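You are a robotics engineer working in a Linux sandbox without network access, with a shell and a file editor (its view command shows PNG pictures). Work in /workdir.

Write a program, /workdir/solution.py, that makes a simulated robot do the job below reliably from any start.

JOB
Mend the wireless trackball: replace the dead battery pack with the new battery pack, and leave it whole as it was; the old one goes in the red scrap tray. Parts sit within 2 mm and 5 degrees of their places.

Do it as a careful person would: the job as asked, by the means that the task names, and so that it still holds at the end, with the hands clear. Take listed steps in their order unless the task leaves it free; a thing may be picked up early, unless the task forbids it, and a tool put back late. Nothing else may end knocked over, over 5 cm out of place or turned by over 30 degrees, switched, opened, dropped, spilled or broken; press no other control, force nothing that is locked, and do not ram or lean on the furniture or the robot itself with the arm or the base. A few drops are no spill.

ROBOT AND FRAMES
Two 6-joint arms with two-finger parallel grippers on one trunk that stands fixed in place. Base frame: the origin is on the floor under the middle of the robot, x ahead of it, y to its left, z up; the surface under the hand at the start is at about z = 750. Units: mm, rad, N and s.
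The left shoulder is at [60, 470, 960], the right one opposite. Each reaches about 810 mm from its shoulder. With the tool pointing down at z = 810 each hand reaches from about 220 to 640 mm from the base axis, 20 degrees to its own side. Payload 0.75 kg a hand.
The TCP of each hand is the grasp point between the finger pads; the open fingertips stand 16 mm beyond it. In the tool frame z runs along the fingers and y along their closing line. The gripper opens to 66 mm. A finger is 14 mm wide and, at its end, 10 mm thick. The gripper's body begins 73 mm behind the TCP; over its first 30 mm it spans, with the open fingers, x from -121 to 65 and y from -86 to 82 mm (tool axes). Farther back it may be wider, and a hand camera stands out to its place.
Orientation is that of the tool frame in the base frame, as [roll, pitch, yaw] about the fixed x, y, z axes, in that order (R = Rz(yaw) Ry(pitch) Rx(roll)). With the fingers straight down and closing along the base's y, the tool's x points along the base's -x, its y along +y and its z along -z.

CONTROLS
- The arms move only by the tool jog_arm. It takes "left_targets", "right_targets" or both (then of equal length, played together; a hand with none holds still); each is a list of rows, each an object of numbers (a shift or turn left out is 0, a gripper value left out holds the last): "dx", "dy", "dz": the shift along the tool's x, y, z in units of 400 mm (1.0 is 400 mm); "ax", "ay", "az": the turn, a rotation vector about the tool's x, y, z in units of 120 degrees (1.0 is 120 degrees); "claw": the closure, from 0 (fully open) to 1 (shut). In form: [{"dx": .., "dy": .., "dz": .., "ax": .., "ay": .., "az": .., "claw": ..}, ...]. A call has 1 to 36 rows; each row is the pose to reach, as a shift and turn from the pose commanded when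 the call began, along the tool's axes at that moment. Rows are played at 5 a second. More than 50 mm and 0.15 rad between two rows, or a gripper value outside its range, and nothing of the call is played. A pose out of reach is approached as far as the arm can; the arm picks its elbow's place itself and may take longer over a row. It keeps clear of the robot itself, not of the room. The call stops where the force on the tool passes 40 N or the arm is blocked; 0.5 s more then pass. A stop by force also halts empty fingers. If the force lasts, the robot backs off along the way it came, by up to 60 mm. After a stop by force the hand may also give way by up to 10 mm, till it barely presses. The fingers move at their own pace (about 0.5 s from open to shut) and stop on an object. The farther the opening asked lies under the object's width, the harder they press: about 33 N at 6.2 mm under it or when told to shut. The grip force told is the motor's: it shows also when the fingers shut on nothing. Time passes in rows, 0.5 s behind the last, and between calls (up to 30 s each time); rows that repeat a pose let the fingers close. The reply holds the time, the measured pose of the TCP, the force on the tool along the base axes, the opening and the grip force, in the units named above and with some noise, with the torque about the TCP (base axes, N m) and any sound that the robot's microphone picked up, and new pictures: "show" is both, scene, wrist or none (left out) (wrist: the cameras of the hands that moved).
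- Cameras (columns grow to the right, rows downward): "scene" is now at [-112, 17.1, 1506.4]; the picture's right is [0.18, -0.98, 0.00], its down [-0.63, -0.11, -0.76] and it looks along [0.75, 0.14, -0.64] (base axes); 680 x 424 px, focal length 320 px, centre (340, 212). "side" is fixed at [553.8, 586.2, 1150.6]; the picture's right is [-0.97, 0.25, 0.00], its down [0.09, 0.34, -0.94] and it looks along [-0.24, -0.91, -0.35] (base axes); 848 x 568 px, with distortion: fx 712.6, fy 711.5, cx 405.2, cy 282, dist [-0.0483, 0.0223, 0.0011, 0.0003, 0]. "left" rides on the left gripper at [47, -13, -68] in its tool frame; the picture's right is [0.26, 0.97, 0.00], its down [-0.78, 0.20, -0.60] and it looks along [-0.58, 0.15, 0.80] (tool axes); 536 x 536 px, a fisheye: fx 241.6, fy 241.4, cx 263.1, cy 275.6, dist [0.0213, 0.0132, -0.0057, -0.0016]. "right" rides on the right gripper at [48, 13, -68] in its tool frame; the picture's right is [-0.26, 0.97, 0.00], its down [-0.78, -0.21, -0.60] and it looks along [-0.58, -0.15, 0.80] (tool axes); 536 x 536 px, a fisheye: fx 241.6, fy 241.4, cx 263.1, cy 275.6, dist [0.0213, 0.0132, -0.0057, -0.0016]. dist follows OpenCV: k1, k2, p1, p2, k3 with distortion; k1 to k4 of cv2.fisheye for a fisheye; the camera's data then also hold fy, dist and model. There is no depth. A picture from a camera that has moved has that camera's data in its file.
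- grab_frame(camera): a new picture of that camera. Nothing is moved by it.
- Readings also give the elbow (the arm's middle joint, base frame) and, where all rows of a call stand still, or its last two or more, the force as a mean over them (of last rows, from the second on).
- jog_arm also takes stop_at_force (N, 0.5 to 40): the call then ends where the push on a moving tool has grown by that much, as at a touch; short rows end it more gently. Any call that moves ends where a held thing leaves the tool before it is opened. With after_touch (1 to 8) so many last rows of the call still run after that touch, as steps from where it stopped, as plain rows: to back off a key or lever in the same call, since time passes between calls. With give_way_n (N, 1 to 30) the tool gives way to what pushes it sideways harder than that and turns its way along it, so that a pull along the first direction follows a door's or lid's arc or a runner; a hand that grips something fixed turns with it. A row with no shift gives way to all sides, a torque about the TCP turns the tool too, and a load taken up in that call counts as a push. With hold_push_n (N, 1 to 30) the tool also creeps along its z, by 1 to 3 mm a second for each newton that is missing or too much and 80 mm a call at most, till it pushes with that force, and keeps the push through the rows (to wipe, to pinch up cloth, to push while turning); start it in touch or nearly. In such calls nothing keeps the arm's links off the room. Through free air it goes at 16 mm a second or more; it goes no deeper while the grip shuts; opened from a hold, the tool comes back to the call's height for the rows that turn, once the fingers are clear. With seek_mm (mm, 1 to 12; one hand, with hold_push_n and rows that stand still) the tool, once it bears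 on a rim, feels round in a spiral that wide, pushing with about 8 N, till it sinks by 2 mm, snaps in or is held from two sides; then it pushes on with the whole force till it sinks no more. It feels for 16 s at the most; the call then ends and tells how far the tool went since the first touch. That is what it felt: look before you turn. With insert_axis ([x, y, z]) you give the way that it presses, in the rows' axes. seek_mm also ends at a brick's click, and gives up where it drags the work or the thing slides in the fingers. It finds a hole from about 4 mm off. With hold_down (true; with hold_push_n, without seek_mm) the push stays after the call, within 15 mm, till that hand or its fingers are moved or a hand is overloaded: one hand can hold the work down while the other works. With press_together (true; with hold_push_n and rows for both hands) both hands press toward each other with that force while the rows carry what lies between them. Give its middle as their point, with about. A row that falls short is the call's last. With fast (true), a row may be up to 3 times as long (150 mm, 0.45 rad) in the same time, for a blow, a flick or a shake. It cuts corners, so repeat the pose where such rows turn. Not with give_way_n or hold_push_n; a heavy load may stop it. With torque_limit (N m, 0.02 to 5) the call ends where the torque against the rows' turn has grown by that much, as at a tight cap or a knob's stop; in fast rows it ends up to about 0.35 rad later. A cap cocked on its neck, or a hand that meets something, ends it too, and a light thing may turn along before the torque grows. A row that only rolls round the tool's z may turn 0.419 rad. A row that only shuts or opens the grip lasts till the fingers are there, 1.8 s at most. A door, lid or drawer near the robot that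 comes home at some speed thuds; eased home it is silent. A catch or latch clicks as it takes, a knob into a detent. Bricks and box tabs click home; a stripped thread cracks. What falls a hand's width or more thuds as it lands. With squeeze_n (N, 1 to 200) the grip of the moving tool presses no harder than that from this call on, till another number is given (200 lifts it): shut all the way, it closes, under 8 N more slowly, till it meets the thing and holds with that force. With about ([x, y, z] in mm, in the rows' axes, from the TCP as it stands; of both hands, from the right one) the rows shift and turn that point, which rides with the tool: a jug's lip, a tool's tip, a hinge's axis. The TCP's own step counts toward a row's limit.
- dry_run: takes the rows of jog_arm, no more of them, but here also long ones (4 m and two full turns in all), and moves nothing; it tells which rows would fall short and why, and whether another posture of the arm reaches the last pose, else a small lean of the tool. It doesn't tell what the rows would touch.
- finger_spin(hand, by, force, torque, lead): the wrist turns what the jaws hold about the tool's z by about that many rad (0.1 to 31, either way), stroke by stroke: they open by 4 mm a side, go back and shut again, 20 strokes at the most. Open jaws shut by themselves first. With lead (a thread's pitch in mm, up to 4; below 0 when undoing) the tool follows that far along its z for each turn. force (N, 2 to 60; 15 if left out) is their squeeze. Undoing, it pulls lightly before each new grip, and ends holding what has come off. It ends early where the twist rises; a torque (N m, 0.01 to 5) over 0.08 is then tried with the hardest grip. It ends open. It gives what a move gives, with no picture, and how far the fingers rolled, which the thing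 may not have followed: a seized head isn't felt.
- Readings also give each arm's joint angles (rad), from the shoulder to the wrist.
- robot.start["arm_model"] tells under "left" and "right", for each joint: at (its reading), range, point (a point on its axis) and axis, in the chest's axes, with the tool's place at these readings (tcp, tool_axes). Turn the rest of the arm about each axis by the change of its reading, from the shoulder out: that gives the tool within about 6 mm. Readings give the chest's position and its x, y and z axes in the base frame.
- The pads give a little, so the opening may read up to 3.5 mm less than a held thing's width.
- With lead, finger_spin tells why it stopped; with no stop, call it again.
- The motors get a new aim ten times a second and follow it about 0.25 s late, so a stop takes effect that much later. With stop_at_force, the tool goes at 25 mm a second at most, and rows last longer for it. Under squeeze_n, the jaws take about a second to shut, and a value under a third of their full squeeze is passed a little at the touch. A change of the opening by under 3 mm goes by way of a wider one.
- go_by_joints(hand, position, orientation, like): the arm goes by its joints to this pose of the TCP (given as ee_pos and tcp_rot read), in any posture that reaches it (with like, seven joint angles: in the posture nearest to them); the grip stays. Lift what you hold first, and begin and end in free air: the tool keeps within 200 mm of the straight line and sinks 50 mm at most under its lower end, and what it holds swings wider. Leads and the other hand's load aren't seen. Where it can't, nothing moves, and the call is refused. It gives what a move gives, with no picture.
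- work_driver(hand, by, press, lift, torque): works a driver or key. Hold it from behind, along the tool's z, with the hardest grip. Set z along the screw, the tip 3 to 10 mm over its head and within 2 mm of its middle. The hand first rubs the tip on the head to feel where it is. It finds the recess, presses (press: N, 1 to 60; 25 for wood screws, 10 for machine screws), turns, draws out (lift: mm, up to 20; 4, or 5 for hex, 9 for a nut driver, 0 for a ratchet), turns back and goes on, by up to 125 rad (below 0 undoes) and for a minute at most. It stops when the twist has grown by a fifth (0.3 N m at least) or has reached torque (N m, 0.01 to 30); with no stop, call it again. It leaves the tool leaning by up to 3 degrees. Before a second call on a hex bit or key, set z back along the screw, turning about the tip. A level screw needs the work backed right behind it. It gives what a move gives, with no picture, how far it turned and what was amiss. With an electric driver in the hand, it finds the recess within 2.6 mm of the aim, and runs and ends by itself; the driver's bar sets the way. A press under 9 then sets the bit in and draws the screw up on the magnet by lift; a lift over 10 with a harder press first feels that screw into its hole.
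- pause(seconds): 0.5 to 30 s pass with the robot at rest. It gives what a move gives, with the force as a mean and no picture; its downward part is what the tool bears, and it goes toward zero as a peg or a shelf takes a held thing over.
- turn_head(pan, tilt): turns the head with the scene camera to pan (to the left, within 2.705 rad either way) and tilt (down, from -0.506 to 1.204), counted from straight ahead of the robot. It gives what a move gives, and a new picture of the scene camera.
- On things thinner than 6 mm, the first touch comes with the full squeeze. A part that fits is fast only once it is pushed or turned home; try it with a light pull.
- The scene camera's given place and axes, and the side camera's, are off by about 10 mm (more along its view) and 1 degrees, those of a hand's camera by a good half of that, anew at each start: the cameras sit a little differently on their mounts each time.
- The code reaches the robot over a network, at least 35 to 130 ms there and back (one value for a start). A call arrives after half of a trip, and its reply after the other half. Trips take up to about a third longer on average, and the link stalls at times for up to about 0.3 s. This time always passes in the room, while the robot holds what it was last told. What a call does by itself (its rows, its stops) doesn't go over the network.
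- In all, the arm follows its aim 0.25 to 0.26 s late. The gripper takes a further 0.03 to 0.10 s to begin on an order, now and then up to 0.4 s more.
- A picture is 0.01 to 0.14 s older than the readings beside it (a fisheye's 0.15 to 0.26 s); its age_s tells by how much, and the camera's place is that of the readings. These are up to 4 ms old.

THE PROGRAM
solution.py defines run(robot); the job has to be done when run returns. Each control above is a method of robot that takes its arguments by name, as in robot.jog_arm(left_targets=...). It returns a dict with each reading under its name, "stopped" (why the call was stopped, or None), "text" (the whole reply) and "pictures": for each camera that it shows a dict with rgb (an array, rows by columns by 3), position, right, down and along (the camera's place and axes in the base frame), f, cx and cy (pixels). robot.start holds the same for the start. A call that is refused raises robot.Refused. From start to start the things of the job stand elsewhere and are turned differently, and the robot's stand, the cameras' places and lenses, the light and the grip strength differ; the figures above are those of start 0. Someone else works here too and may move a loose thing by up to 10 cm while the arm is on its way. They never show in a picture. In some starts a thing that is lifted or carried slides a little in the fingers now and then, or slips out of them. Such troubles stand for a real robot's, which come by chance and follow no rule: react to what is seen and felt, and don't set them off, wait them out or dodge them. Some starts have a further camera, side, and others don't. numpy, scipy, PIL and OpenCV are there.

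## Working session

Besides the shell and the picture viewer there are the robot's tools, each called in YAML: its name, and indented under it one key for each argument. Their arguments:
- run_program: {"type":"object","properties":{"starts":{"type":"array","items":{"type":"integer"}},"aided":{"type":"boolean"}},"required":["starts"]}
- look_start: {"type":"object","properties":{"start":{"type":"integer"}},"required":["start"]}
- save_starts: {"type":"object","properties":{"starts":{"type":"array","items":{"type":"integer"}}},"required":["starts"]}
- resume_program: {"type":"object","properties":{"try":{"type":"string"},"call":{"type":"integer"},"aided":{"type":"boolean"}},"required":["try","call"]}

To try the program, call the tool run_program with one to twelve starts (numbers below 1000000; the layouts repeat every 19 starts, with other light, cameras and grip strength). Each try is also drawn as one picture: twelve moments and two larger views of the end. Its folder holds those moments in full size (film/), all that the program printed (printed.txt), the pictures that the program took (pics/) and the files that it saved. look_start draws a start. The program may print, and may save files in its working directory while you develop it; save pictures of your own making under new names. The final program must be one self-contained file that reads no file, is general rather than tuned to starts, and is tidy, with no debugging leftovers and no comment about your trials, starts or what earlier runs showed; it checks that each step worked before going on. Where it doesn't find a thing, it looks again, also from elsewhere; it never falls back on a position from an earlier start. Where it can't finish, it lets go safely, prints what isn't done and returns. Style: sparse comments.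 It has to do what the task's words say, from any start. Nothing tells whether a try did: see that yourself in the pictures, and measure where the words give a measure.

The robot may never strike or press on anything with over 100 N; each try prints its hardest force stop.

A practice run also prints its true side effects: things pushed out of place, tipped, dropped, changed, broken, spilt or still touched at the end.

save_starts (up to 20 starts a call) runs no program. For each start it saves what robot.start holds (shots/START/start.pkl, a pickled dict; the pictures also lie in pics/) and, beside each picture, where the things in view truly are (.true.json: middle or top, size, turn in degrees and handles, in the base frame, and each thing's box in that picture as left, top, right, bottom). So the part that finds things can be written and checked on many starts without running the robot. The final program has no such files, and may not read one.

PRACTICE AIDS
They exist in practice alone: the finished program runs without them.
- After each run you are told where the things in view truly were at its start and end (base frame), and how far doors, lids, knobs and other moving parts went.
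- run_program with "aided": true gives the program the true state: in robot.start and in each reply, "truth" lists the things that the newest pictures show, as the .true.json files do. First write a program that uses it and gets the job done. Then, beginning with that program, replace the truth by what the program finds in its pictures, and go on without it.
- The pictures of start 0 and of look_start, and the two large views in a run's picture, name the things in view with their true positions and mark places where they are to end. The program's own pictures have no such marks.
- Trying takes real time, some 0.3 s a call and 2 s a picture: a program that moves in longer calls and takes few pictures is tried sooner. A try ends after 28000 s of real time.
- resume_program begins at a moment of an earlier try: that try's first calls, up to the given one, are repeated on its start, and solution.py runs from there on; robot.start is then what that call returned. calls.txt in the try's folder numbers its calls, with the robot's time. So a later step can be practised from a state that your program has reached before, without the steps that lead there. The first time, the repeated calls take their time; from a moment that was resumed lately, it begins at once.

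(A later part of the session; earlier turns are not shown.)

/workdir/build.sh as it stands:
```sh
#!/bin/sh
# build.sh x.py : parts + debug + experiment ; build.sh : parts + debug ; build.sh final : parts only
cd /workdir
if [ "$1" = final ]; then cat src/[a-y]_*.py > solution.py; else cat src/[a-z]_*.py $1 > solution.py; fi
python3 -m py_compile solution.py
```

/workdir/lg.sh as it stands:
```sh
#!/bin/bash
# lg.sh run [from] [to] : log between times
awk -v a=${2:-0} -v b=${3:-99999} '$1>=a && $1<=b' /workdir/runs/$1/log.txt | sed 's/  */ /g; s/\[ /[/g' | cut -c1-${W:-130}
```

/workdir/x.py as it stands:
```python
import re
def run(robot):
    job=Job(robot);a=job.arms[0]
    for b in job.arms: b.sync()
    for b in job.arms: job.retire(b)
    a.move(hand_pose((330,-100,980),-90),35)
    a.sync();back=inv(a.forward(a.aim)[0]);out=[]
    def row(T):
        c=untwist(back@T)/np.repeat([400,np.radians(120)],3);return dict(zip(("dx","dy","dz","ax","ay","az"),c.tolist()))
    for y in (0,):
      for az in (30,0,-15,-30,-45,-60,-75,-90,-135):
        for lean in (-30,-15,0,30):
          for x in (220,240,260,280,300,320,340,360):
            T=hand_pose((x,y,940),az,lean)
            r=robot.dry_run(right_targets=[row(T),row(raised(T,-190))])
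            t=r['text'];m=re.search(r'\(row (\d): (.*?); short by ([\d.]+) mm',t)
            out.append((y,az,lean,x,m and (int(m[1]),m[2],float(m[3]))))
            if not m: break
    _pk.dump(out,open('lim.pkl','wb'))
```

run_program:
  starts: [1024,1025,1026,1027,1028,1029,1030,1031,1032,1033,1034,1035]

```text
start 1024: the program ran to its end; ended at 396 s after 257 calls; force stops 0; side effects: none; picture: runs/050_start1024/film.png
truly, at the start (base frame, mm): wireless trackball middle [453.0, 62.0, 772.0], turned -82.0 degrees; new battery pack middle [358.0, -76.0, 757.0], turned -7.0 degrees; palm cover middle [423.0, 58.0, 775.0], turned -82.0 degrees; red scrap tray top [351.0, -182.0, 754.0], turned 9.0 degrees; scrap tray middle [351.0, -182.0, 760.0], turned 9.0 degrees; sponge middle [568.0, 175.0, 766.0]; mug middle [610.0, 45.0, 797.0], turned -150.0 degrees; lid middle [670.0, -55.0, 960.0], turned -90.0 degrees; instruction card middle [391.0, -338.0, 751.0], turned -84.0 degrees; red game controller right stick middle [621.0, 319.0, 801.0], turned to 0.0 degrees (shut -22.0, open 22.0); print button middle [682.0, 154.0, 803.0], slid to -0.0 (shut 0.0, open 2.0); water bottle middle [670.0, -55.0, 856.0], turned -90.0 degrees
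truly, at the end (base frame, mm): wireless trackball middle [443.0, 73.0, 772.0], turned -86.0 degrees; new battery pack middle [419.0, 72.0, 765.0], turned -86.0 degrees; palm cover middle [413.0, 71.0, 775.0], turned -87.0 degrees; dead battery pack middle [351.0, -181.0, 761.0], turned 20.0 degrees; red scrap tray top [351.0, -182.0, 754.0], turned 9.0 degrees; instruction card middle [391.0, -338.0, 751.0], turned -84.0 degrees; scrap tray middle [351.0, -182.0, 760.0], turned 9.0 degrees; cross screwdriver middle [575.0, -365.0, 765.0], turned -76.0 degrees; marker pen middle [575.0, 510.0, 759.0], turned -102.0 degrees; red game controller direction pad middle [619.0, 371.0, 794.0], slid to -0.0 (shut 0.0, open 2.0); red game controller right stick middle [621.0, 319.0, 801.0], turned to 0.0 degrees (shut -22.0, open 22.0); red game controller home button middle [630.0, 345.0, 791.0], slid to -0.0 (shut 0.0, open 2.0); red game controller middle [607.0, 345.0, 771.0], turned -90.0 degrees; red game controller left stick middle [644.0, 397.0, 796.0], turned to 0.0 degrees (shut -22.0, open 22.0); red game controller button 3 middle [630.0, 293.0, 791.0], slid to -0.0 (shut 0.0, open 2.0); red game controller button 4 middle [641.0, 304.0, 789.0], slid to -0.0 (shut 0.0, open 2.0)
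truly, parts that move: red game controller right stick turns from -22 (shut) to 22 (open) degrees: 0 at the start, 0 to 0 on the way, 0 at the end; print button slides from 0 (shut) to 2 (open) mm: -0 at the start, -0 to -0 on the way, -0 at the end; red game controller direction pad slides from 0 (shut) to 2 (open) mm: -0 at the start, -0 to -0 on the way, -0 at the end; red game controller left stick turns from -22 (shut) to 22 (open) degrees: 0 at the start, 0 to 0 on the way, 0 at the end; label printer lid turns from 0 (shut) to 105 (open) degrees: -0 at the start, -0 to -0 on the way, -0 at the end; red game controller button 3 slides from 0 (shut) to 2 (open) mm: -0 at the start, -0 to -0 on the way, -0 at the end; red game controller button 2 slides from 0 (shut) to 2 (open) mm: -0 at the start, -0 to -0 on the way, -0 at the end; red game controller home button slides from 0 (shut) to 2 (open) mm: -0 at the start, -0 to -0 on the way, -0 at the end
Done.

start 1025: the program ran to its end; ended at 442 s after 310 calls; force stops 0; side effects: none; picture: runs/050_start1025/film.png
truly, at the start (base frame, mm): wireless trackball middle [448.0, 96.0, 772.0], turned -16.0 degrees; new battery pack middle [536.0, -37.0, 757.0], turned -53.0 degrees; palm cover middle [440.0, 67.0, 775.0], turned -16.0 degrees; red scrap tray top [460.0, -195.0, 754.0], turned 19.0 degrees; scrap tray middle [460.0, -195.0, 760.0], turned 19.0 degrees; sponge middle [618.0, 175.0, 766.0]; lid middle [720.0, -55.0, 960.0], turned -90.0 degrees; red game controller right stick middle [671.0, 319.0, 801.0], turned to 0.0 degrees (shut -22.0, open 22.0); red game controller direction pad middle [670.0, 371.0, 794.0], slid to -0.0 (shut 0.0, open 2.0); red game controller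 middle [657.0, 345.0, 771.0], turned -90.0 degrees; mug middle [660.0, 45.0, 797.0], turned -150.0 degrees; water bottle middle [720.0, -55.0, 856.0], turned -90.0 degrees; print button middle [732.0, 154.0, 803.0], slid to -0.0 (shut 0.0, open 2.0); red game controller left stick middle [694.0, 397.0, 796.0], turned to 0.0 degrees (shut -22.0, open 22.0); instruction card middle [445.0, -406.0, 751.0], turned -91.0 degrees; game case middle [700.0, -186.0, 785.0], turned -101.0 degrees
truly, at the end (base frame, mm): wireless trackball middle [443.0, 101.0, 772.0], turned -17.0 degrees; new battery pack middle [436.0, 78.0, 765.0], turned -17.0 degrees; palm cover middle [435.0, 72.0, 775.0], turned -17.0 degrees; dead battery pack middle [461.0, -194.0, 761.0], turned 2.0 degrees; red scrap tray top [460.0, -195.0, 754.0], turned 19.0 degrees; instruction card middle [445.0, -406.0, 751.0], turned -91.0 degrees; scrap tray middle [460.0, -195.0, 760.0], turned 19.0 degrees; cross screwdriver middle [625.0, -365.0, 765.0], turned -76.0 degrees; marker pen middle [625.0, 510.0, 759.0], turned -102.0 degrees
truly, parts that move: red game controller right stick turns from -22 (shut) to 22 (open) degrees: 0 at the start, 0 to 0 on the way, 0 at the end; red game controller direction pad slides from 0 (shut) to 2 (open) mm: -0 at the start, -0 to -0 on the way, -0 at the end; print button slides from 0 (shut) to 2 (open) mm: -0 at the start, -0 to -0 on the way, -0 at the end; red game controller left stick turns from -22 (shut) to 22 (open) degrees: 0 at the start, 0 to 0 on the way, 0 at the end; top pedestal drawer slides from 0 (shut) to 455 (open) mm: 0 at the start, 0 to 0 on the way, 0 at the end; label printer lid turns from 0 (shut) to 105 (open) degrees: -0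 at the start, -0 to -0 on the way, -0 at the end; red game controller button 3 slides from 0 (shut) to 2 (open) mm: -0 at the start, -0 to -0 on the way, -0 at the end; red game controller button 4 slides from 0 (shut) to 2 (open) mm: -0 at the start, -0 to -0 on the way, -0 at the end
While fitting the new pack: the new pack is not where it was
Done.

start 1026: the program ran to its end; ended at 378 s after 250 calls; force stops 0; side effects: none; picture: runs/050_start1026/film.png
truly, at the start (base frame, mm): wireless trackball middle [549.0, -113.0, 772.0], turned -59.0 degrees; new battery pack middle [437.0, -136.0, 757.0], turned 165.0 degrees; palm cover middle [523.0, -128.0, 775.0], turned -59.0 degrees; red scrap tray top [484.0, 47.0, 754.0], turned -1.0 degrees; scrap tray middle [484.0, 47.0, 760.0], turned -1.0 degrees; instruction card middle [488.0, -296.0, 751.0], turned -86.0 degrees; sponge middle [668.0, 225.0, 766.0]; mug middle [710.0, 95.0, 797.0], turned -150.0 degrees; lid middle [770.0, -5.0, 960.0], turned -90.0 degrees
truly, at the end (base frame, mm): wireless trackball middle [543.0, -113.0, 772.0], turned -61.0 degrees; new battery pack middle [522.0, -124.0, 765.0], turned -61.0 degrees; palm cover middle [516.0, -128.0, 775.0], turned -61.0 degrees; dead battery pack middle [497.0, 57.0, 761.0], turned 13.0 degrees; red scrap tray top [484.0, 47.0, 754.0], turned -1.0 degrees; instruction card middle [488.0, -296.0, 751.0], turned -86.0 degrees
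truly, parts that move: red game controller right stick turns from -22 (shut) to 22 (open) degrees: 0 at the start, 0 to 0 on the way, 0 at the end; red game controller direction pad slides from 0 (shut) to 2 (open) mm: -0 at the start, -0 to -0 on the way, -0 at the end; red game controller button 3 slides from 0 (shut) to 2 (open) mm: -0 at the start, -0 to -0 on the way, -0 at the end; red game controller button 2 slides from 0 (shut) to 2 (open) mm: -0 at the start, -0 to -0 on the way, -0 at the end; top pedestal drawer slides from 0 (shut) to 455 (open) mm: 0 at the start, 0 to 0 on the way, 0 at the end; print button slides from 0 (shut) to 2 (open) mm: -0 at the start, -0 to -0 on the way, -0 at the end; label printer lid turns from 0 (shut) to 105 (open) degrees: -0 at the start, -0 to -0 on the way, -0 at the end
Done.

start 1027: the program ran to its end; ended at 371 s after 254 calls; force stops 0; side effects: none; picture: runs/050_start1027/film.png
truly, at the start (base frame, mm): wireless trackball middle [448.0, 41.0, 772.0], turned -95.0 degrees; new battery pack middle [335.0, 36.0, 757.0], turned -126.0 degrees; palm cover middle [417.0, 44.0, 775.0], turned -95.0 degrees; red scrap tray top [390.0, -135.0, 754.0], turned -90.0 degrees; scrap tray middle [390.0, -135.0, 760.0], turned -90.0 degrees; instruction card middle [391.0, -284.0, 751.0], turned -106.0 degrees; cross screwdriver middle [575.0, -265.0, 765.0], turned -76.0 degrees; game case middle [650.0, -86.0, 785.0], turned -101.0 degrees; game case middle [650.0, -83.0, 771.0], turned -84.0 degrees; lid middle [670.0, 45.0, 960.0], turned -90.0 degrees; game case middle [650.0, -80.0, 757.0], turned -95.0 degrees; water bottle middle [670.0, 45.0, 856.0], turned -90.0 degrees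; mug middle [610.0, 145.0, 797.0], turned -150.0 degrees
truly, at the end (base frame, mm): wireless trackball middle [452.0, 41.0, 772.0], turned -94.0 degrees; new battery pack middle [428.0, 42.0, 765.0], turned -94.0 degrees; palm cover middle [422.0, 43.0, 775.0], turned -93.0 degrees; dead battery pack middle [393.0, -131.0, 761.0], turned -1.0 degrees; red scrap tray top [390.0, -135.0, 754.0], turned -90.0 degrees; instruction card middle [391.0, -284.0, 751.0], turned -106.0 degrees; scrap tray middle [390.0, -135.0, 760.0], turned -90.0 degrees; sponge middle [568.0, 275.0, 766.0]; red game controller right stick middle [621.0, 419.0, 801.0], turned to 0.0 degrees (shut -22.0, open 22.0); cross screwdriver middle [575.0, -265.0, 765.0], turned -76.0 degrees; red game controller middle [607.0, 445.0, 771.0], turned -90.0 degrees; red game controller left stick middle [644.0, 497.0, 796.0], turned to 0.0 degrees (shut -22.0, open 22.0); marker pen middle [575.0, 610.0, 759.0], turned -102.0 degrees
truly, parts that move: red game controller right stick turns from -22 (shut) to 22 (open) degrees: 0 at the start, 0 to 0 on the way, 0 at the end; red game controller left stick turns from -22 (shut) to 22 (open) degrees: 0 at the start, 0 to 0 on the way, 0 at the end; red game controller direction pad slides from 0 (shut) to 2 (open) mm: -0 at the start, -0 to -0 on the way, -0 at the end; label printer lid turns from 0 (shut) to 105 (open) degrees: -0 at the start, -0 to -0 on the way, -0 at the end; print button slides from 0 (shut) to 2 (open) mm: -0 at the start, -0 to -0 on the way, -0 at the end; red game controller button 2 slides from 0 (shut) to 2 (open) mm: -0 at the start, -0 to -0 on the way, -0 at the end; red game controller right shoulder button slides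 from 0 (shut) to 2 (open) mm: -0 at the start, -0 to -0 on the way, -0 at the end; red game controller right trigger button slides from 0 (shut) to 4 (open) mm: -0 at the start, -0 to -0 on the way, -0 at the end
Done.

start 1028: the program ran to its end; ended at 407 s after 265 calls; force stops 0; side effects: none; picture: runs/050_start1028/film.png
truly, at the start (base frame, mm): wireless trackball middle [401.0, 5.0, 772.0], turned -91.0 degrees; new battery pack middle [318.0, 109.0, 757.0], turned -27.0 degrees; palm cover middle [370.0, 6.0, 775.0], turned -91.0 degrees; red scrap tray top [390.0, -135.0, 754.0], turned -90.0 degrees; scrap tray middle [390.0, -135.0, 760.0], turned -90.0 degrees; lid middle [670.0, 45.0, 960.0], turned -90.0 degrees; mug middle [610.0, 145.0, 797.0], turned -150.0 degrees; instruction card middle [432.0, -303.0, 751.0], turned -91.0 degrees; sponge middle [568.0, 275.0, 766.0]; water bottle middle [670.0, 45.0, 856.0], turned -90.0 degrees; cross screwdriver middle [575.0, -265.0, 765.0], turned -76.0 degrees; game case middle [650.0, -86.0, 785.0], turned -101.0 degrees; game case middle [650.0, -83.0, 771.0], turned -84.0 degrees; print button middle [682.0, 254.0, 803.0], slid to -0.0 (shut 0.0, open 2.0); game case middle [650.0, -80.0, 757.0], turned -95.0 degrees
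truly, at the end (base frame, mm): wireless trackball middle [405.0, 15.0, 772.0], turned -92.0 degrees; new battery pack middle [381.0, 16.0, 765.0], turned -92.0 degrees; palm cover middle [374.0, 16.0, 775.0], turned -92.0 degrees; dead battery pack middle [391.0, -134.0, 761.0], turned 3.0 degrees; red scrap tray top [390.0, -135.0, 754.0], turned -90.0 degrees; instruction card middle [432.0, -303.0, 751.0], turned -91.0 degrees; scrap tray middle [390.0, -135.0, 760.0], turned -90.0 degrees; sponge middle [568.0, 275.0, 766.0]; red game controller right stick middle [621.0, 419.0, 801.0], turned to 0.0 degrees (shut -22.0, open 22.0); red game controller direction pad middle [619.0, 471.0, 794.0], slid to -0.0 (shut 0.0, open 2.0); red game controller middle [607.0, 445.0, 771.0], turned -90.0 degrees; cross screwdriver middle [575.0, -265.0, 765.0], turned -76.0 degrees; red game controller left stick middle [644.0, 497.0, 796.0], turned to 0.0 degrees (shut -22.0, open 22.0); marker pen middle [575.0, 610.0, 759.0], turned -102.0 degrees
truly, parts that move: print button slides from 0 (shut) to 2 (open) mm: -0 at the start, -0 to -0 on the way, -0 at the end; red game controller right stick turns from -22 (shut) to 22 (open) degrees: 0 at the start, 0 to 0 on the way, 0 at the end; red game controller left stick turns from -22 (shut) to 22 (open) degrees: 0 at the start, 0 to 0 on the way, 0 at the end; red game controller direction pad slides from 0 (shut) to 2 (open) mm: -0 at the start, -0 to -0 on the way, -0 at the end; label printer lid turns from 0 (shut) to 105 (open) degrees: -0 at the start, -0 to -0 on the way, -0 at the end; red game controller button 2 slides from 0 (shut) to 2 (open) mm: -0 at the start, -0 to -0 on the way, -0 at the end; top pedestal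 drawer slides from 0 (shut) to 455 (open) mm: 0 at the start, 0 to 0 on the way, 0 at the end; red game controller button 3 slides from 0 (shut) to 2 (open) mm: -0 at the start, -0 to -0 on the way, -0 at the end
Done.

start 1029: the program ran to its end; ended at 377 s after 257 calls; force stops 0; side effects: none; picture: runs/050_start1029/film.png
truly, at the start (base frame, mm): wireless trackball middle [383.0, 10.0, 772.0], turned -124.0 degrees; new battery pack middle [392.0, 152.0, 757.0], turned 169.0 degrees; palm cover middle [358.0, 27.0, 775.0], turned -124.0 degrees; red scrap tray top [390.0, -135.0, 754.0], turned -90.0 degrees; scrap tray middle [390.0, -135.0, 760.0], turned -90.0 degrees; instruction card middle [375.0, -269.0, 751.0], turned -92.0 degrees; lid middle [670.0, 45.0, 960.0], turned -90.0 degrees; cross screwdriver middle [575.0, -265.0, 765.0], turned -76.0 degrees; game case middle [650.0, -86.0, 785.0], turned -101.0 degrees; game case middle [650.0, -83.0, 771.0], turned -84.0 degrees; water bottle middle [670.0, 45.0, 856.0], turned -90.0 degrees; game case middle [650.0, -80.0, 757.0], turned -95.0 degrees; mug middle [610.0, 145.0, 797.0], turned -150.0 degrees
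truly, at the end (base frame, mm): wireless trackball middle [380.0, 15.0, 772.0], turned -121.0 degrees; new battery pack middle [360.0, 27.0, 765.0], turned -122.0 degrees; palm cover middle [354.0, 31.0, 775.0], turned -122.0 degrees; dead battery pack middle [387.0, -135.0, 761.0], turned -3.0 degrees; red scrap tray top [390.0, -135.0, 754.0], turned -90.0 degrees; instruction card middle [375.0, -269.0, 751.0], turned -92.0 degrees; scrap tray middle [390.0, -135.0, 760.0], turned -90.0 degrees; sponge middle [568.0, 275.0, 766.0]; red game controller right stick middle [621.0, 419.0, 801.0], turned to 0.0 degrees (shut -22.0, open 22.0); cross screwdriver middle [575.0, -265.0, 765.0], turned -76.0 degrees; red game controller middle [607.0, 445.0, 771.0], turned -90.0 degrees
truly, parts that move: red game controller right stick turns from -22 (shut) to 22 (open) degrees: 0 at the start, 0 to 0 on the way, 0 at the end; red game controller left stick turns from -22 (shut) to 22 (open) degrees: 0 at the start, 0 to 0 on the way, 0 at the end; top pedestal drawer slides from 0 (shut) to 455 (open) mm: 0 at the start, 0 to 0 on the way, 0 at the end; print button slides from 0 (shut) to 2 (open) mm: -0 at the start, -0 to -0 on the way, -0 at the end; label printer lid turns from 0 (shut) to 105 (open) degrees: -0 at the start, -0 to -0 on the way, -0 at the end; red game controller button 2 slides from 0 (shut) to 2 (open) mm: -0 at the start, -0 to -0 on the way, -0 at the end; red game controller direction pad slides from 0 (shut) to 2 (open) mm: -0 at the start, -0 to -0 on the way, -0 at the end; red game controller button 3 slides from 0 (shut) to 2 (open) mm: -0 at the start, -0 to -0 on the way, -0 at the end
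Done.

start 1030: the program ran to its end; ended at 466 s after 316 calls; force stops 0; side effects: none; picture: runs/050_start1030/film.png
truly, at the start (base frame, mm): wireless trackball middle [450.0, -55.0, 772.0], turned -88.0 degrees; new battery pack middle [397.0, 98.0, 757.0], turned 83.0 degrees; palm cover middle [419.0, -56.0, 775.0], turned -88.0 degrees; red scrap tray top [440.0, -185.0, 754.0], turned -90.0 degrees; scrap tray middle [440.0, -185.0, 760.0], turned -90.0 degrees; instruction card middle [432.0, -350.0, 751.0], turned -97.0 degrees; cross screwdriver middle [625.0, -315.0, 765.0], turned -76.0 degrees; lid middle [720.0, -5.0, 960.0], turned -90.0 degrees; game case middle [700.0, -136.0, 785.0], turned -101.0 degrees
truly, at the end (base frame, mm): wireless trackball middle [452.0, -63.0, 772.0], turned -84.0 degrees; new battery pack middle [428.0, -66.0, 765.0], turned -83.0 degrees; palm cover middle [422.0, -66.0, 775.0], turned -84.0 degrees; dead battery pack middle [442.0, -184.0, 761.0], turned -4.0 degrees; red scrap tray top [440.0, -185.0, 754.0], turned -90.0 degrees; instruction card middle [432.0, -350.0, 751.0], turned -97.0 degrees; scrap tray middle [440.0, -185.0, 760.0], turned -90.0 degrees; cross screwdriver middle [625.0, -315.0, 765.0], turned -76.0 degrees
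truly, parts that move: top pedestal drawer slides from 0 (shut) to 455 (open) mm: 0 at the start, 0 to 0 on the way, 0 at the end; print button slides from 0 (shut) to 2 (open) mm: -0 at the start, -0 to -0 on the way, -0 at the end; red game controller right stick turns from -22 (shut) to 22 (open) degrees: 0 at the start, 0 to 0 on the way, 0 at the end; red game controller button 3 slides from 0 (shut) to 2 (open) mm: -0 at the start, -0 to -0 on the way, -0 at the end; red game controller button 2 slides from 0 (shut) to 2 (open) mm: -0 at the start, -0 to -0 on the way, -0 at the end; red game controller button 4 slides from 0 (shut) to 2 (open) mm: -0 at the start, -0 to -0 on the way, -0 at the end; red game controller button 1 slides from 0 (shut) to 2 (open) mm: -0 at the start, -0 to -0 on the way, -0 at the end; red game controller direction pad slides from 0 (shut) to 2 (open) mm: -0 at the start, -0 to -0 on the way, -0 at the end
While scrapping the dead pack: the scrap tray is not where it was
While fitting the new pack: the new pack is not where it was
Done.

start 1031: the program ran to its end; ended at 443 s after 290 calls; force stops 0; side effects: none; picture: runs/050_start1031/film.png
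truly, at the start (base frame, mm): wireless trackball middle [481.0, -56.0, 772.0], turned -88.0 degrees; new battery pack middle [518.0, 12.0, 757.0], turned -159.0 degrees; palm cover middle [450.0, -58.0, 775.0], turned -88.0 degrees; red scrap tray top [440.0, -185.0, 754.0], turned -90.0 degrees; scrap tray middle [440.0, -185.0, 760.0], turned -90.0 degrees; sponge middle [618.0, 225.0, 766.0]; mug middle [660.0, 95.0, 797.0], turned -150.0 degrees; lid middle [720.0, -5.0, 960.0], turned -90.0 degrees; instruction card middle [473.0, -332.0, 751.0], turned -94.0 degrees; water bottle middle [720.0, -5.0, 856.0], turned -90.0 degrees
truly, at the end (base frame, mm): wireless trackball middle [483.0, -65.0, 772.0], turned -89.0 degrees; new battery pack middle [459.0, -66.0, 765.0], turned -89.0 degrees; palm cover middle [453.0, -66.0, 775.0], turned -89.0 degrees; dead battery pack middle [439.0, -186.0, 761.0], turned 1.0 degrees; red scrap tray top [440.0, -185.0, 754.0], turned -90.0 degrees; instruction card middle [473.0, -332.0, 751.0], turned -94.0 degrees; scrap tray middle [440.0, -185.0, 760.0], turned -90.0 degrees; cross screwdriver middle [625.0, -315.0, 765.0], turned -76.0 degrees
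truly, parts that move: top pedestal drawer slides from 0 (shut) to 455 (open) mm: 0 at the start, 0 to 0 on the way, 0 at the end; print button slides from 0 (shut) to 2 (open) mm: -0 at the start, -0 to -0 on the way, -0 at the end; red game controller right stick turns from -22 (shut) to 22 (open) degrees: 0 at the start, 0 to 0 on the way, 0 at the end; label printer lid turns from 0 (shut) to 105 (open) degrees: -0 at the start, -0 to -0 on the way, -0 at the end; red game controller button 2 slides from 0 (shut) to 2 (open) mm: -0 at the start, -0 to -0 on the way, -0 at the end; red game controller button 3 slides from 0 (shut) to 2 (open) mm: -0 at the start, -0 to -0 on the way, -0 at the end; red game controller button 4 slides from 0 (shut) to 2 (open) mm: -0 at the start, -0 to -0 on the way, -0 at the end
Done.

start 1032: the program ran to its end; ended at 330 s after 232 calls; force stops 0; side effects: none; picture: runs/050_start1032/film.png
truly, at the start (base frame, mm): wireless trackball middle [395.0, 40.0, 772.0], turned -93.0 degrees; new battery pack middle [322.0, 136.0, 757.0], turned -139.0 degrees; palm cover middle [364.0, 41.0, 775.0], turned -93.0 degrees; red scrap tray top [332.0, -86.0, 754.0], turned -21.0 degrees; scrap tray middle [332.0, -86.0, 760.0], turned -21.0 degrees; instruction card middle [359.0, -254.0, 751.0], turned -91.0 degrees; lid middle [620.0, 45.0, 960.0], turned -90.0 degrees; sponge middle [518.0, 275.0, 766.0]; game case middle [600.0, -86.0, 785.0], turned -101.0 degrees; mug middle [560.0, 145.0, 797.0], turned -150.0 degrees; cross screwdriver middle [525.0, -265.0, 765.0], turned -76.0 degrees; game case middle [600.0, -83.0, 771.0], turned -84.0 degrees; water bottle middle [620.0, 45.0, 856.0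], turned -90.0 degrees; game case middle [600.0, -80.0, 757.0], turned -95.0 degrees; print button middle [632.0, 254.0, 803.0], slid to -0.0 (shut 0.0, open 2.0); red game controller button 3 middle [580.0, 393.0, 791.0], slid to -0.0 (shut 0.0, open 2.0)
truly, at the end (base frame, mm): wireless trackball middle [398.0, 43.0, 772.0], turned -94.0 degrees; new battery pack middle [374.0, 44.0, 765.0], turned -93.0 degrees; palm cover middle [367.0, 44.0, 775.0], turned -93.0 degrees; dead battery pack middle [333.0, -89.0, 761.0], turned -178.0 degrees; red scrap tray top [332.0, -86.0, 754.0], turned -21.0 degrees; instruction card middle [359.0, -254.0, 751.0], turned -91.0 degrees; sponge middle [518.0, 275.0, 766.0]; red game controller right stick middle [571.0, 419.0, 801.0], turned to 0.0 degrees (shut -22.0, open 22.0); red game controller button 3 middle [580.0, 393.0, 791.0], slid to -0.0 (shut 0.0, open 2.0); red game controller middle [557.0, 445.0, 771.0], turned -90.0 degrees; cross screwdriver middle [525.0, -265.0, 765.0], turned -76.0 degrees; red game controller button 2 middle [591.0, 382.0, 789.0], slid to -0.0 (shut 0.0, open 2.0); scrap tray middle [332.0, -86.0, 760.0], turned -21.0 degrees; red game controller right trigger button middle [612.0, 396.0, 760.0], slid to -0.0 (shut 0.0, open 4.0); print button middle [632.0, 254.0, 803.0], slid to -0.0 (shut 0.0, open 2.0); mug middle [560.0, 145.0, 797.0], turned -150.0 degrees
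truly, parts that move: print button slides from 0 (shut) to 2 (open) mm: -0 at the start, -0 to -0 on the way, -0 at the end; red game controller button 3 slides from 0 (shut) to 2 (open) mm: -0 at the start, -0 to -0 on the way, -0 at the end; red game controller right stick turns from -22 (shut) to 22 (open) degrees: 0 at the start, 0 to 0 on the way, 0 at the end; red game controller button 2 slides from 0 (shut) to 2 (open) mm: -0 at the start, -0 to -0 on the way, -0 at the end; label printer lid turns from 0 (shut) to 105 (open) degrees: -0 at the start, -0 to -0 on the way, -0 at the end; red game controller direction pad slides from 0 (shut) to 2 (open) mm: -0 at the start, -0 to -0 on the way, -0 at the end; red game controller left stick turns from -22 (shut) to 22 (open) degrees: 0 at the start, 0 to 0 on the way, 0 at the end; screen cleaner spray bottle trigger turns from 0 (shut) to 20 (open) degrees: -0 at the start, -0 to -0 on the way, -0 at the end
Done.

start 1033: the program ran to its end; ended at 346 s after 242 calls; force stops 0; side effects: none; picture: runs/050_start1033/film.png
truly, at the start (base frame, mm): wireless trackball middle [378.0, -26.0, 772.0], turned -116.0 degrees; new battery pack middle [398.0, 65.0, 757.0], turned 44.0 degrees; palm cover middle [351.0, -13.0, 775.0], turned -116.0 degrees; red scrap tray top [355.0, -184.0, 754.0], turned -40.0 degrees; scrap tray middle [355.0, -184.0, 760.0], turned -40.0 degrees; lid middle [620.0, -55.0, 960.0], turned -90.0 degrees; game case middle [600.0, -186.0, 785.0], turned -101.0 degrees; water bottle middle [620.0, -55.0, 856.0], turned -90.0 degrees; game case middle [600.0, -183.0, 771.0], turned -84.0 degrees; instruction card middle [354.0, -373.0, 751.0], turned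 -102.0 degrees; game case middle [600.0, -180.0, 757.0], turned -95.0 degrees; cross screwdriver middle [525.0, -365.0, 765.0], turned -76.0 degrees; sponge middle [518.0, 175.0, 766.0]; mug middle [560.0, 45.0, 797.0], turned -150.0 degrees; print button middle [632.0, 154.0, 803.0], slid to -0.0 (shut 0.0, open 2.0); red game controller right stick middle [571.0, 319.0, 801.0], turned to 0.0 degrees (shut -22.0, open 22.0)
truly, at the end (base frame, mm): wireless trackball middle [372.0, -28.0, 772.0], turned -117.0 degrees; new battery pack middle [351.0, -17.0, 765.0], turned -117.0 degrees; palm cover middle [345.0, -14.0, 775.0], turned -117.0 degrees; dead battery pack middle [356.0, -183.0, 761.0], turned 5.0 degrees; red scrap tray top [355.0, -184.0, 754.0], turned -40.0 degrees; instruction card middle [354.0, -373.0, 751.0], turned -102.0 degrees; scrap tray middle [355.0, -184.0, 760.0], turned -40.0 degrees; cross screwdriver middle [525.0, -365.0, 765.0], turned -76.0 degrees; marker pen middle [525.0, 510.0, 759.0], turned -102.0 degrees; red game controller right stick middle [571.0, 319.0, 801.0], turned to 0.0 degrees (shut -22.0, open 22.0); red game controller middle [557.0, 345.0, 771.0], turned -90.0 degrees; red game controller left stick middle [594.0, 397.0, 796.0], turned to 0.0 degrees (shut -22.0, open 22.0); sponge middle [518.0, 175.0, 766.0]
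truly, parts that move: print button slides from 0 (shut) to 2 (open) mm: -0 at the start, -0 to -0 on the way, -0 at the end; red game controller right stick turns from -22 (shut) to 22 (open) degrees: 0 at the start, 0 to 0 on the way, 0 at the end; red game controller direction pad slides from 0 (shut) to 2 (open) mm: -0 at the start, -0 to -0 on the way, -0 at the end; label printer lid turns from 0 (shut) to 105 (open) degrees: -0 at the start, -0 to -0 on the way, -0 at the end; red game controller left stick turns from -22 (shut) to 22 (open) degrees: 0 at the start, 0 to 0 on the way, 0 at the end; duplicator power switch turns from -9 (shut) to 9 (open) degrees: -9 at the start, -9 to -9 on the way, -9 at the end; red game controller button 3 slides from 0 (shut) to 2 (open) mm: -0 at the start, -0 to -0 on the way, -0 at the end; red game controller button 2 slides from 0 (shut) to 2 (open) mm: -0 at the start, -0 to -0 on the way, -0 at the end
Done.

start 1034: the program ran to its end; ended at 396 s after 268 calls; force stops 0; side effects: none; picture: runs/050_start1034/film.png
truly, at the start (base frame, mm): wireless trackball middle [439.0, -1.0, 772.0], turned -91.0 degrees; new battery pack middle [467.0, 143.0, 757.0], turned 2.0 degrees; palm cover middle [409.0, -1.0, 775.0], turned -91.0 degrees; red scrap tray top [390.0, -135.0, 754.0], turned -90.0 degrees; scrap tray middle [390.0, -135.0, 760.0], turned -90.0 degrees; instruction card middle [389.0, -301.0, 751.0], turned -92.0 degrees; cross screwdriver middle [575.0, -265.0, 765.0], turned -76.0 degrees; lid middle [670.0, 45.0, 960.0], turned -90.0 degrees; sponge middle [568.0, 275.0, 766.0]; mug middle [610.0, 145.0, 797.0], turned -150.0 degrees; game case middle [650.0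, -86.0, 785.0], turned -101.0 degrees; game case middle [650.0, -83.0, 771.0], turned -84.0 degrees; game case middle [650.0, -80.0, 757.0], turned -95.0 degrees; water bottle middle [670.0, 45.0, 856.0], turned -90.0 degrees
truly, at the end (base frame, mm): wireless trackball middle [442.0, 8.0, 772.0], turned -87.0 degrees; new battery pack middle [418.0, 7.0, 765.0], turned -87.0 degrees; palm cover middle [411.0, 7.0, 775.0], turned -88.0 degrees; dead battery pack middle [390.0, -134.0, 761.0], turned -4.0 degrees; red scrap tray top [390.0, -135.0, 754.0], turned -90.0 degrees; instruction card middle [389.0, -301.0, 751.0], turned -92.0 degrees; scrap tray middle [390.0, -135.0, 760.0], turned -90.0 degrees; sponge middle [568.0, 275.0, 766.0]; red game controller right stick middle [621.0, 419.0, 801.0], turned to 0.0 degrees (shut -22.0, open 22.0); cross screwdriver middle [575.0, -265.0, 765.0], turned -76.0 degrees; red game controller direction pad middle [620.0, 471.0, 794.0], slid to -0.0 (shut 0.0, open 2.0); red game controller middle [607.0, 445.0, 771.0], turned -90.0 degrees
truly, parts that move: red game controller right stick turns from -22 (shut) to 22 (open) degrees: 0 at the start, 0 to 0 on the way, 0 at the end; red game controller direction pad slides from 0 (shut) to 2 (open) mm: -0 at the start, -0 to -0 on the way, -0 at the end; red game controller left stick turns from -22 (shut) to 22 (open) degrees: 0 at the start, 0 to 0 on the way, 0 at the end; print button slides from 0 (shut) to 2 (open) mm: -0 at the start, -0 to -0 on the way, -0 at the end; label printer lid turns from 0 (shut) to 105 (open) degrees: -0 at the start, -0 to -0 on the way, -0 at the end; red game controller button 3 slides from 0 (shut) to 2 (open) mm: -0 at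 the start, -0 to -0 on the way, -0 at the end; red game controller button 2 slides from 0 (shut) to 2 (open) mm: -0 at the start, -0 to -0 on the way, -0 at the end; red game controller button 1 slides from 0 (shut) to 2 (open) mm: -0 at the start, -0 to -0 on the way, -0 at the end
Done.

start 1035: the program ran to its end; ended at 397 s after 255 calls; force stops 0; side effects: none; picture: runs/050_start1035/film.png
truly, at the start (base frame, mm): wireless trackball middle [411.0, -33.0, 772.0], turned -100.0 degrees; new battery pack middle [349.0, 63.0, 757.0], turned -125.0 degrees; palm cover middle [381.0, -27.0, 775.0], turned -100.0 degrees; red scrap tray top [390.0, -135.0, 754.0], turned -90.0 degrees; lid middle [670.0, 45.0, 960.0], turned -90.0 degrees; scrap tray middle [390.0, -135.0, 760.0], turned -90.0 degrees; mug middle [610.0, 145.0, 797.0], turned -150.0 degrees; sponge middle [568.0, 275.0, 766.0]; water bottle middle [670.0, 45.0, 856.0], turned -90.0 degrees; instruction card middle [402.0, -293.0, 751.0], turned -95.0 degrees; print button middle [682.0, 254.0, 803.0], slid to -0.0 (shut 0.0, open 2.0); game case middle [650.0, -86.0, 785.0], turned -101.0 degrees; game case middle [650.0, -83.0, 771.0], turned -84.0 degrees; game case middle [650.0, -80.0, 757.0], turned -95.0 degrees
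truly, at the end (base frame, mm): wireless trackball middle [408.0, -31.0, 772.0], turned -97.0 degrees; new battery pack middle [384.0, -28.0, 765.0], turned -97.0 degrees; palm cover middle [377.0, -27.0, 775.0], turned -98.0 degrees; dead battery pack middle [390.0, -135.0, 761.0], turned -5.0 degrees; red scrap tray top [390.0, -135.0, 754.0], turned -90.0 degrees; instruction card middle [402.0, -293.0, 751.0], turned -95.0 degrees; scrap tray middle [390.0, -135.0, 760.0], turned -90.0 degrees; sponge middle [568.0, 275.0, 766.0]; red game controller right stick middle [621.0, 419.0, 801.0], turned to 0.0 degrees (shut -22.0, open 22.0); cross screwdriver middle [575.0, -265.0, 765.0], turned -76.0 degrees; red game controller direction pad middle [619.0, 471.0, 794.0], slid to -0.0 (shut 0.0, open 2.0); red game controller button 3 middle [630.0, 393.0, 791.0], slid to -0.0 (shut 0.0, open 2.0); red game controller home button middle [630.0, 445.0, 791.0], slid to -0.0 (shut 0.0, open 2.0); red game controller middle [607.0, 445.0, 771.0], turned -90.0 degrees; red game controller button 2 middle [641.0, 382.0, 789.0], slid to -0.0 (shut 0.0, open 2.0); red game controller left stick middle [644.0, 497.0, 796.0], turned to 0.0 degrees (shut -22.0, open 22.0)
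truly, parts that move: print button slides from 0 (shut) to 2 (open) mm: -0 at the start, -0 to -0 on the way, -0 at the end; red game controller right stick turns from -22 (shut) to 22 (open) degrees: 0 at the start, 0 to 0 on the way, 0 at the end; red game controller direction pad slides from 0 (shut) to 2 (open) mm: -0 at the start, -0 to -0 on the way, -0 at the end; red game controller button 3 slides from 0 (shut) to 2 (open) mm: -0 at the start, -0 to -0 on the way, -0 at the end; red game controller home button slides from 0 (shut) to 2 (open) mm: -0 at the start, -0 to -0 on the way, -0 at the end; red game controller button 2 slides from 0 (shut) to 2 (open) mm: -0 at the start, -0 to -0 on the way, -0 at the end; red game controller left stick turns from -22 (shut) to 22 (open) degrees: 0 at the start, 0 to 0 on the way, 0 at the end; red game controller button 1 slides from 0 (shut) to 2 (open) mm: -0 at the start, -0 to -0 on the way, -0 at the end
Done.
```

```bash
cd /workdir; grep -h 'lifts' runs/050*/log.txt | sed 's/.*lifts //; s/ #.*//' | tr '\n' ';' | cut -c1-900; echo; t=$(grep 'tray is not' runs/050_start1030/log.txt | awk '{print int($1)}'); W=125 ./lg.sh 050_start1030 $((t-4)) $((t+6)); grep -c 'try_pull' runs/050*/log.txt | grep -v ':0'
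```

```text
False [2.6, 24.6] [0.96, 0.11];False [1.0, 23.5] [0.97, 0.27];False [2.8, 18.5] [0.96, 0.34];False [0.2, 27.1] [0.98, 0.27];False [2.8, 21.3] [0.92, 0.44];False [1.0, 25.9] [0.93, 0.16];False [2.4, 21.8] [0.92, 0.44];False [1.4, 20.4] [0.95, 0.31];False [2.1, 2.7] [0.96, 0.96];False [-0.2, 23.5] [0.95, 0.26];False [2.7, 3.1] [0.94, 0.94];False [0.8, 1.2] [0.96, 0.96];False [3.1, 3.9] [0.95, 0.94];False [1.0, 28.5] [0.91, 0.28];False [1.8, 4.1] [0.95, 0.91];False [0.6, 1.0] [0.94, 0.94];False [3.2, 18.6] [0.95, 0.32];False [1.4, 18.9] [0.97, 0.24];False [2.3, 18.2] [0.94, 0.32];False [-0.4, 9.6] [0.96, 0.39];False [2.3, 18.1] [0.97, 0.5];False [0.0, 25.8] [0.98, 0.28];False [2.3, 30.0] [0.95, 0.13];False [1.3, 24.1] [0.94, 0.27];

 203.3 move r [459.5 -197.1 849.9] err [0.4 0.3 1.3] [-0. -0. -0.3] Fz -3.0 op 22.8 
 203.3 feel [0.2 1.3 3.3] [180. -9. 90.] q 0.70 #40
 203.3 search [459. -194.] 130 ['0.63 (442,-171) 90', '0.36 (488,-182) 12'] 0.2s
 203.3 sight r scrap tray [443.9 -175.9 750. ] [0. 0. 92.] q [0.31, 0.48, 0.47] #41 0.3s b [0 -2 -5 9 -18 14]
 206.0 move r [442.8 -179.9 805.2] err [-1.1 -0.4 1.5] [-0.4 -0. 0.4] Fz 2.0 op 22.8 
 206.0 search [444. -176.] 45 ['0.49 (450,-176) 126', '0.38 (433,-187) 96'] 0.2s
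 206.0 sight r scrap tray NONE q [0.35, 0.34, 0.3] #42 0.3s b [0 -2 -5 9 -18 14]
 206.0 ** TROUBLE the scrap tray is not where it was
 206.0 == recover
 206.0 == lay_in_tray right
 208.1 move r [445.6 -180.5 850.4] err [1.6 -0.9 0.7] [-0.2 -0.3 0.1] Fz -4.0 op 22.8 
 208.1 feel [0.2 1.1 3.2] [180. -7. 90.] q 0.74 #43
 208.1 search [444. -176.] 130 ['0.49 (444,-176) 90', '0.23 (495,-125) -13'] 0.2s
 208.1 sight r scrap tray [445.1 -184. 750. ] [0. 0. 92.] q [0.45, 0.89, 0.89] #44 0.3s b [0 -2 -5 10 -20 13]
 210.5 move r [446.5 -187.4 803.9] err [1.3 0.1 0.2] [0. -0.1 0.1] Fz 3.0 op 22.8 
 210.5 sight r scrap tray [445.3 -184. 750. ] [0. 0. 92.] q [0.93] #45 0.0s b [0 2 -8 14 -19 12]
 210.5 feel [0.2 0.7 2.5] [180. -6. 90.] q 0.71 #46
```

```bash
cd /workdir; ./build.sh final; cp solution.py final_v4.py; diff final_v3.py solution.py; awk 'length>120' solution.py | wc -l; grep -n "open(\|pickle\|truth\|say(" solution.py; md5sum solution.py
```

```text
841c841
< TRAY_FLOOR = 4
---
> TRAY_FLOOR, PULL = 4, 24
1038a1039,1045
>     def lifts_body(self, arm):
>         """Whether the trackball has come up along with the part just pulled."""
>         bare, seat, pic = Mesh(*self.body.grids), arm.held.seat, arm.look()
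>         poses = self.body.pose, arm.pose @ arm.in_hand @ inv(seat)
>         found = max((arm.gauge(pic, bare, pose, 5, True) for pose in poses), key=lambda found: found.share)
>         return found.share > .4 and ((found.pose - self.body.pose) @ seat)[2, 3] > PULL / 2
> 
1267c1274
<             worker.move(raised(gripped, 24), 3, push=0)
---
>             worker.move(raised(gripped, PULL), 3, push=0)
1273,1276c1280
<         fitted = self.fitted
<         self.dress(*fitted[:-1])
<         if self.fast >= len(fitted) and worker.gauge(worker.look(), body.mesh, body.pose, 3).share < .6:
<             self.dress(*fitted)
---
>         if self.lifts_body(worker):
1278a1283
>         self.dress(*self.fitted[:-1])
1385c1390
<         """Presses on the part's top with the shut fingertips; if it does not click, takes it up for another try."""
---
>         """Presses on the part's top with the shut fingertips."""
1400c1405,1416
<             self.grip_in_seat(arm, part, inv(part.seat) @ grasp)
---
>             self.try_pull(arm, part, inv(part.seat) @ grasp)
> 
>     def try_pull(self, arm, part, grasp):
>         """Tries a part that gave no click: if it is fast the trackball comes along, else it is held for another go."""
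>         self.grip_in_seat(arm, part, grasp)
>         gripped = arm.pose
>         arm.move(raised(gripped, PULL), 3, push=0)
>         if self.lifts_body(arm):
>             arm.move(gripped, 3, push=0)
>             self.let_go(arm)
>             self.follow(arm, self.body)
>         else:
1401a1418
>         self.all_fast()
0
275c97beebe925126a0999af0a4c7b57  solution.py
```

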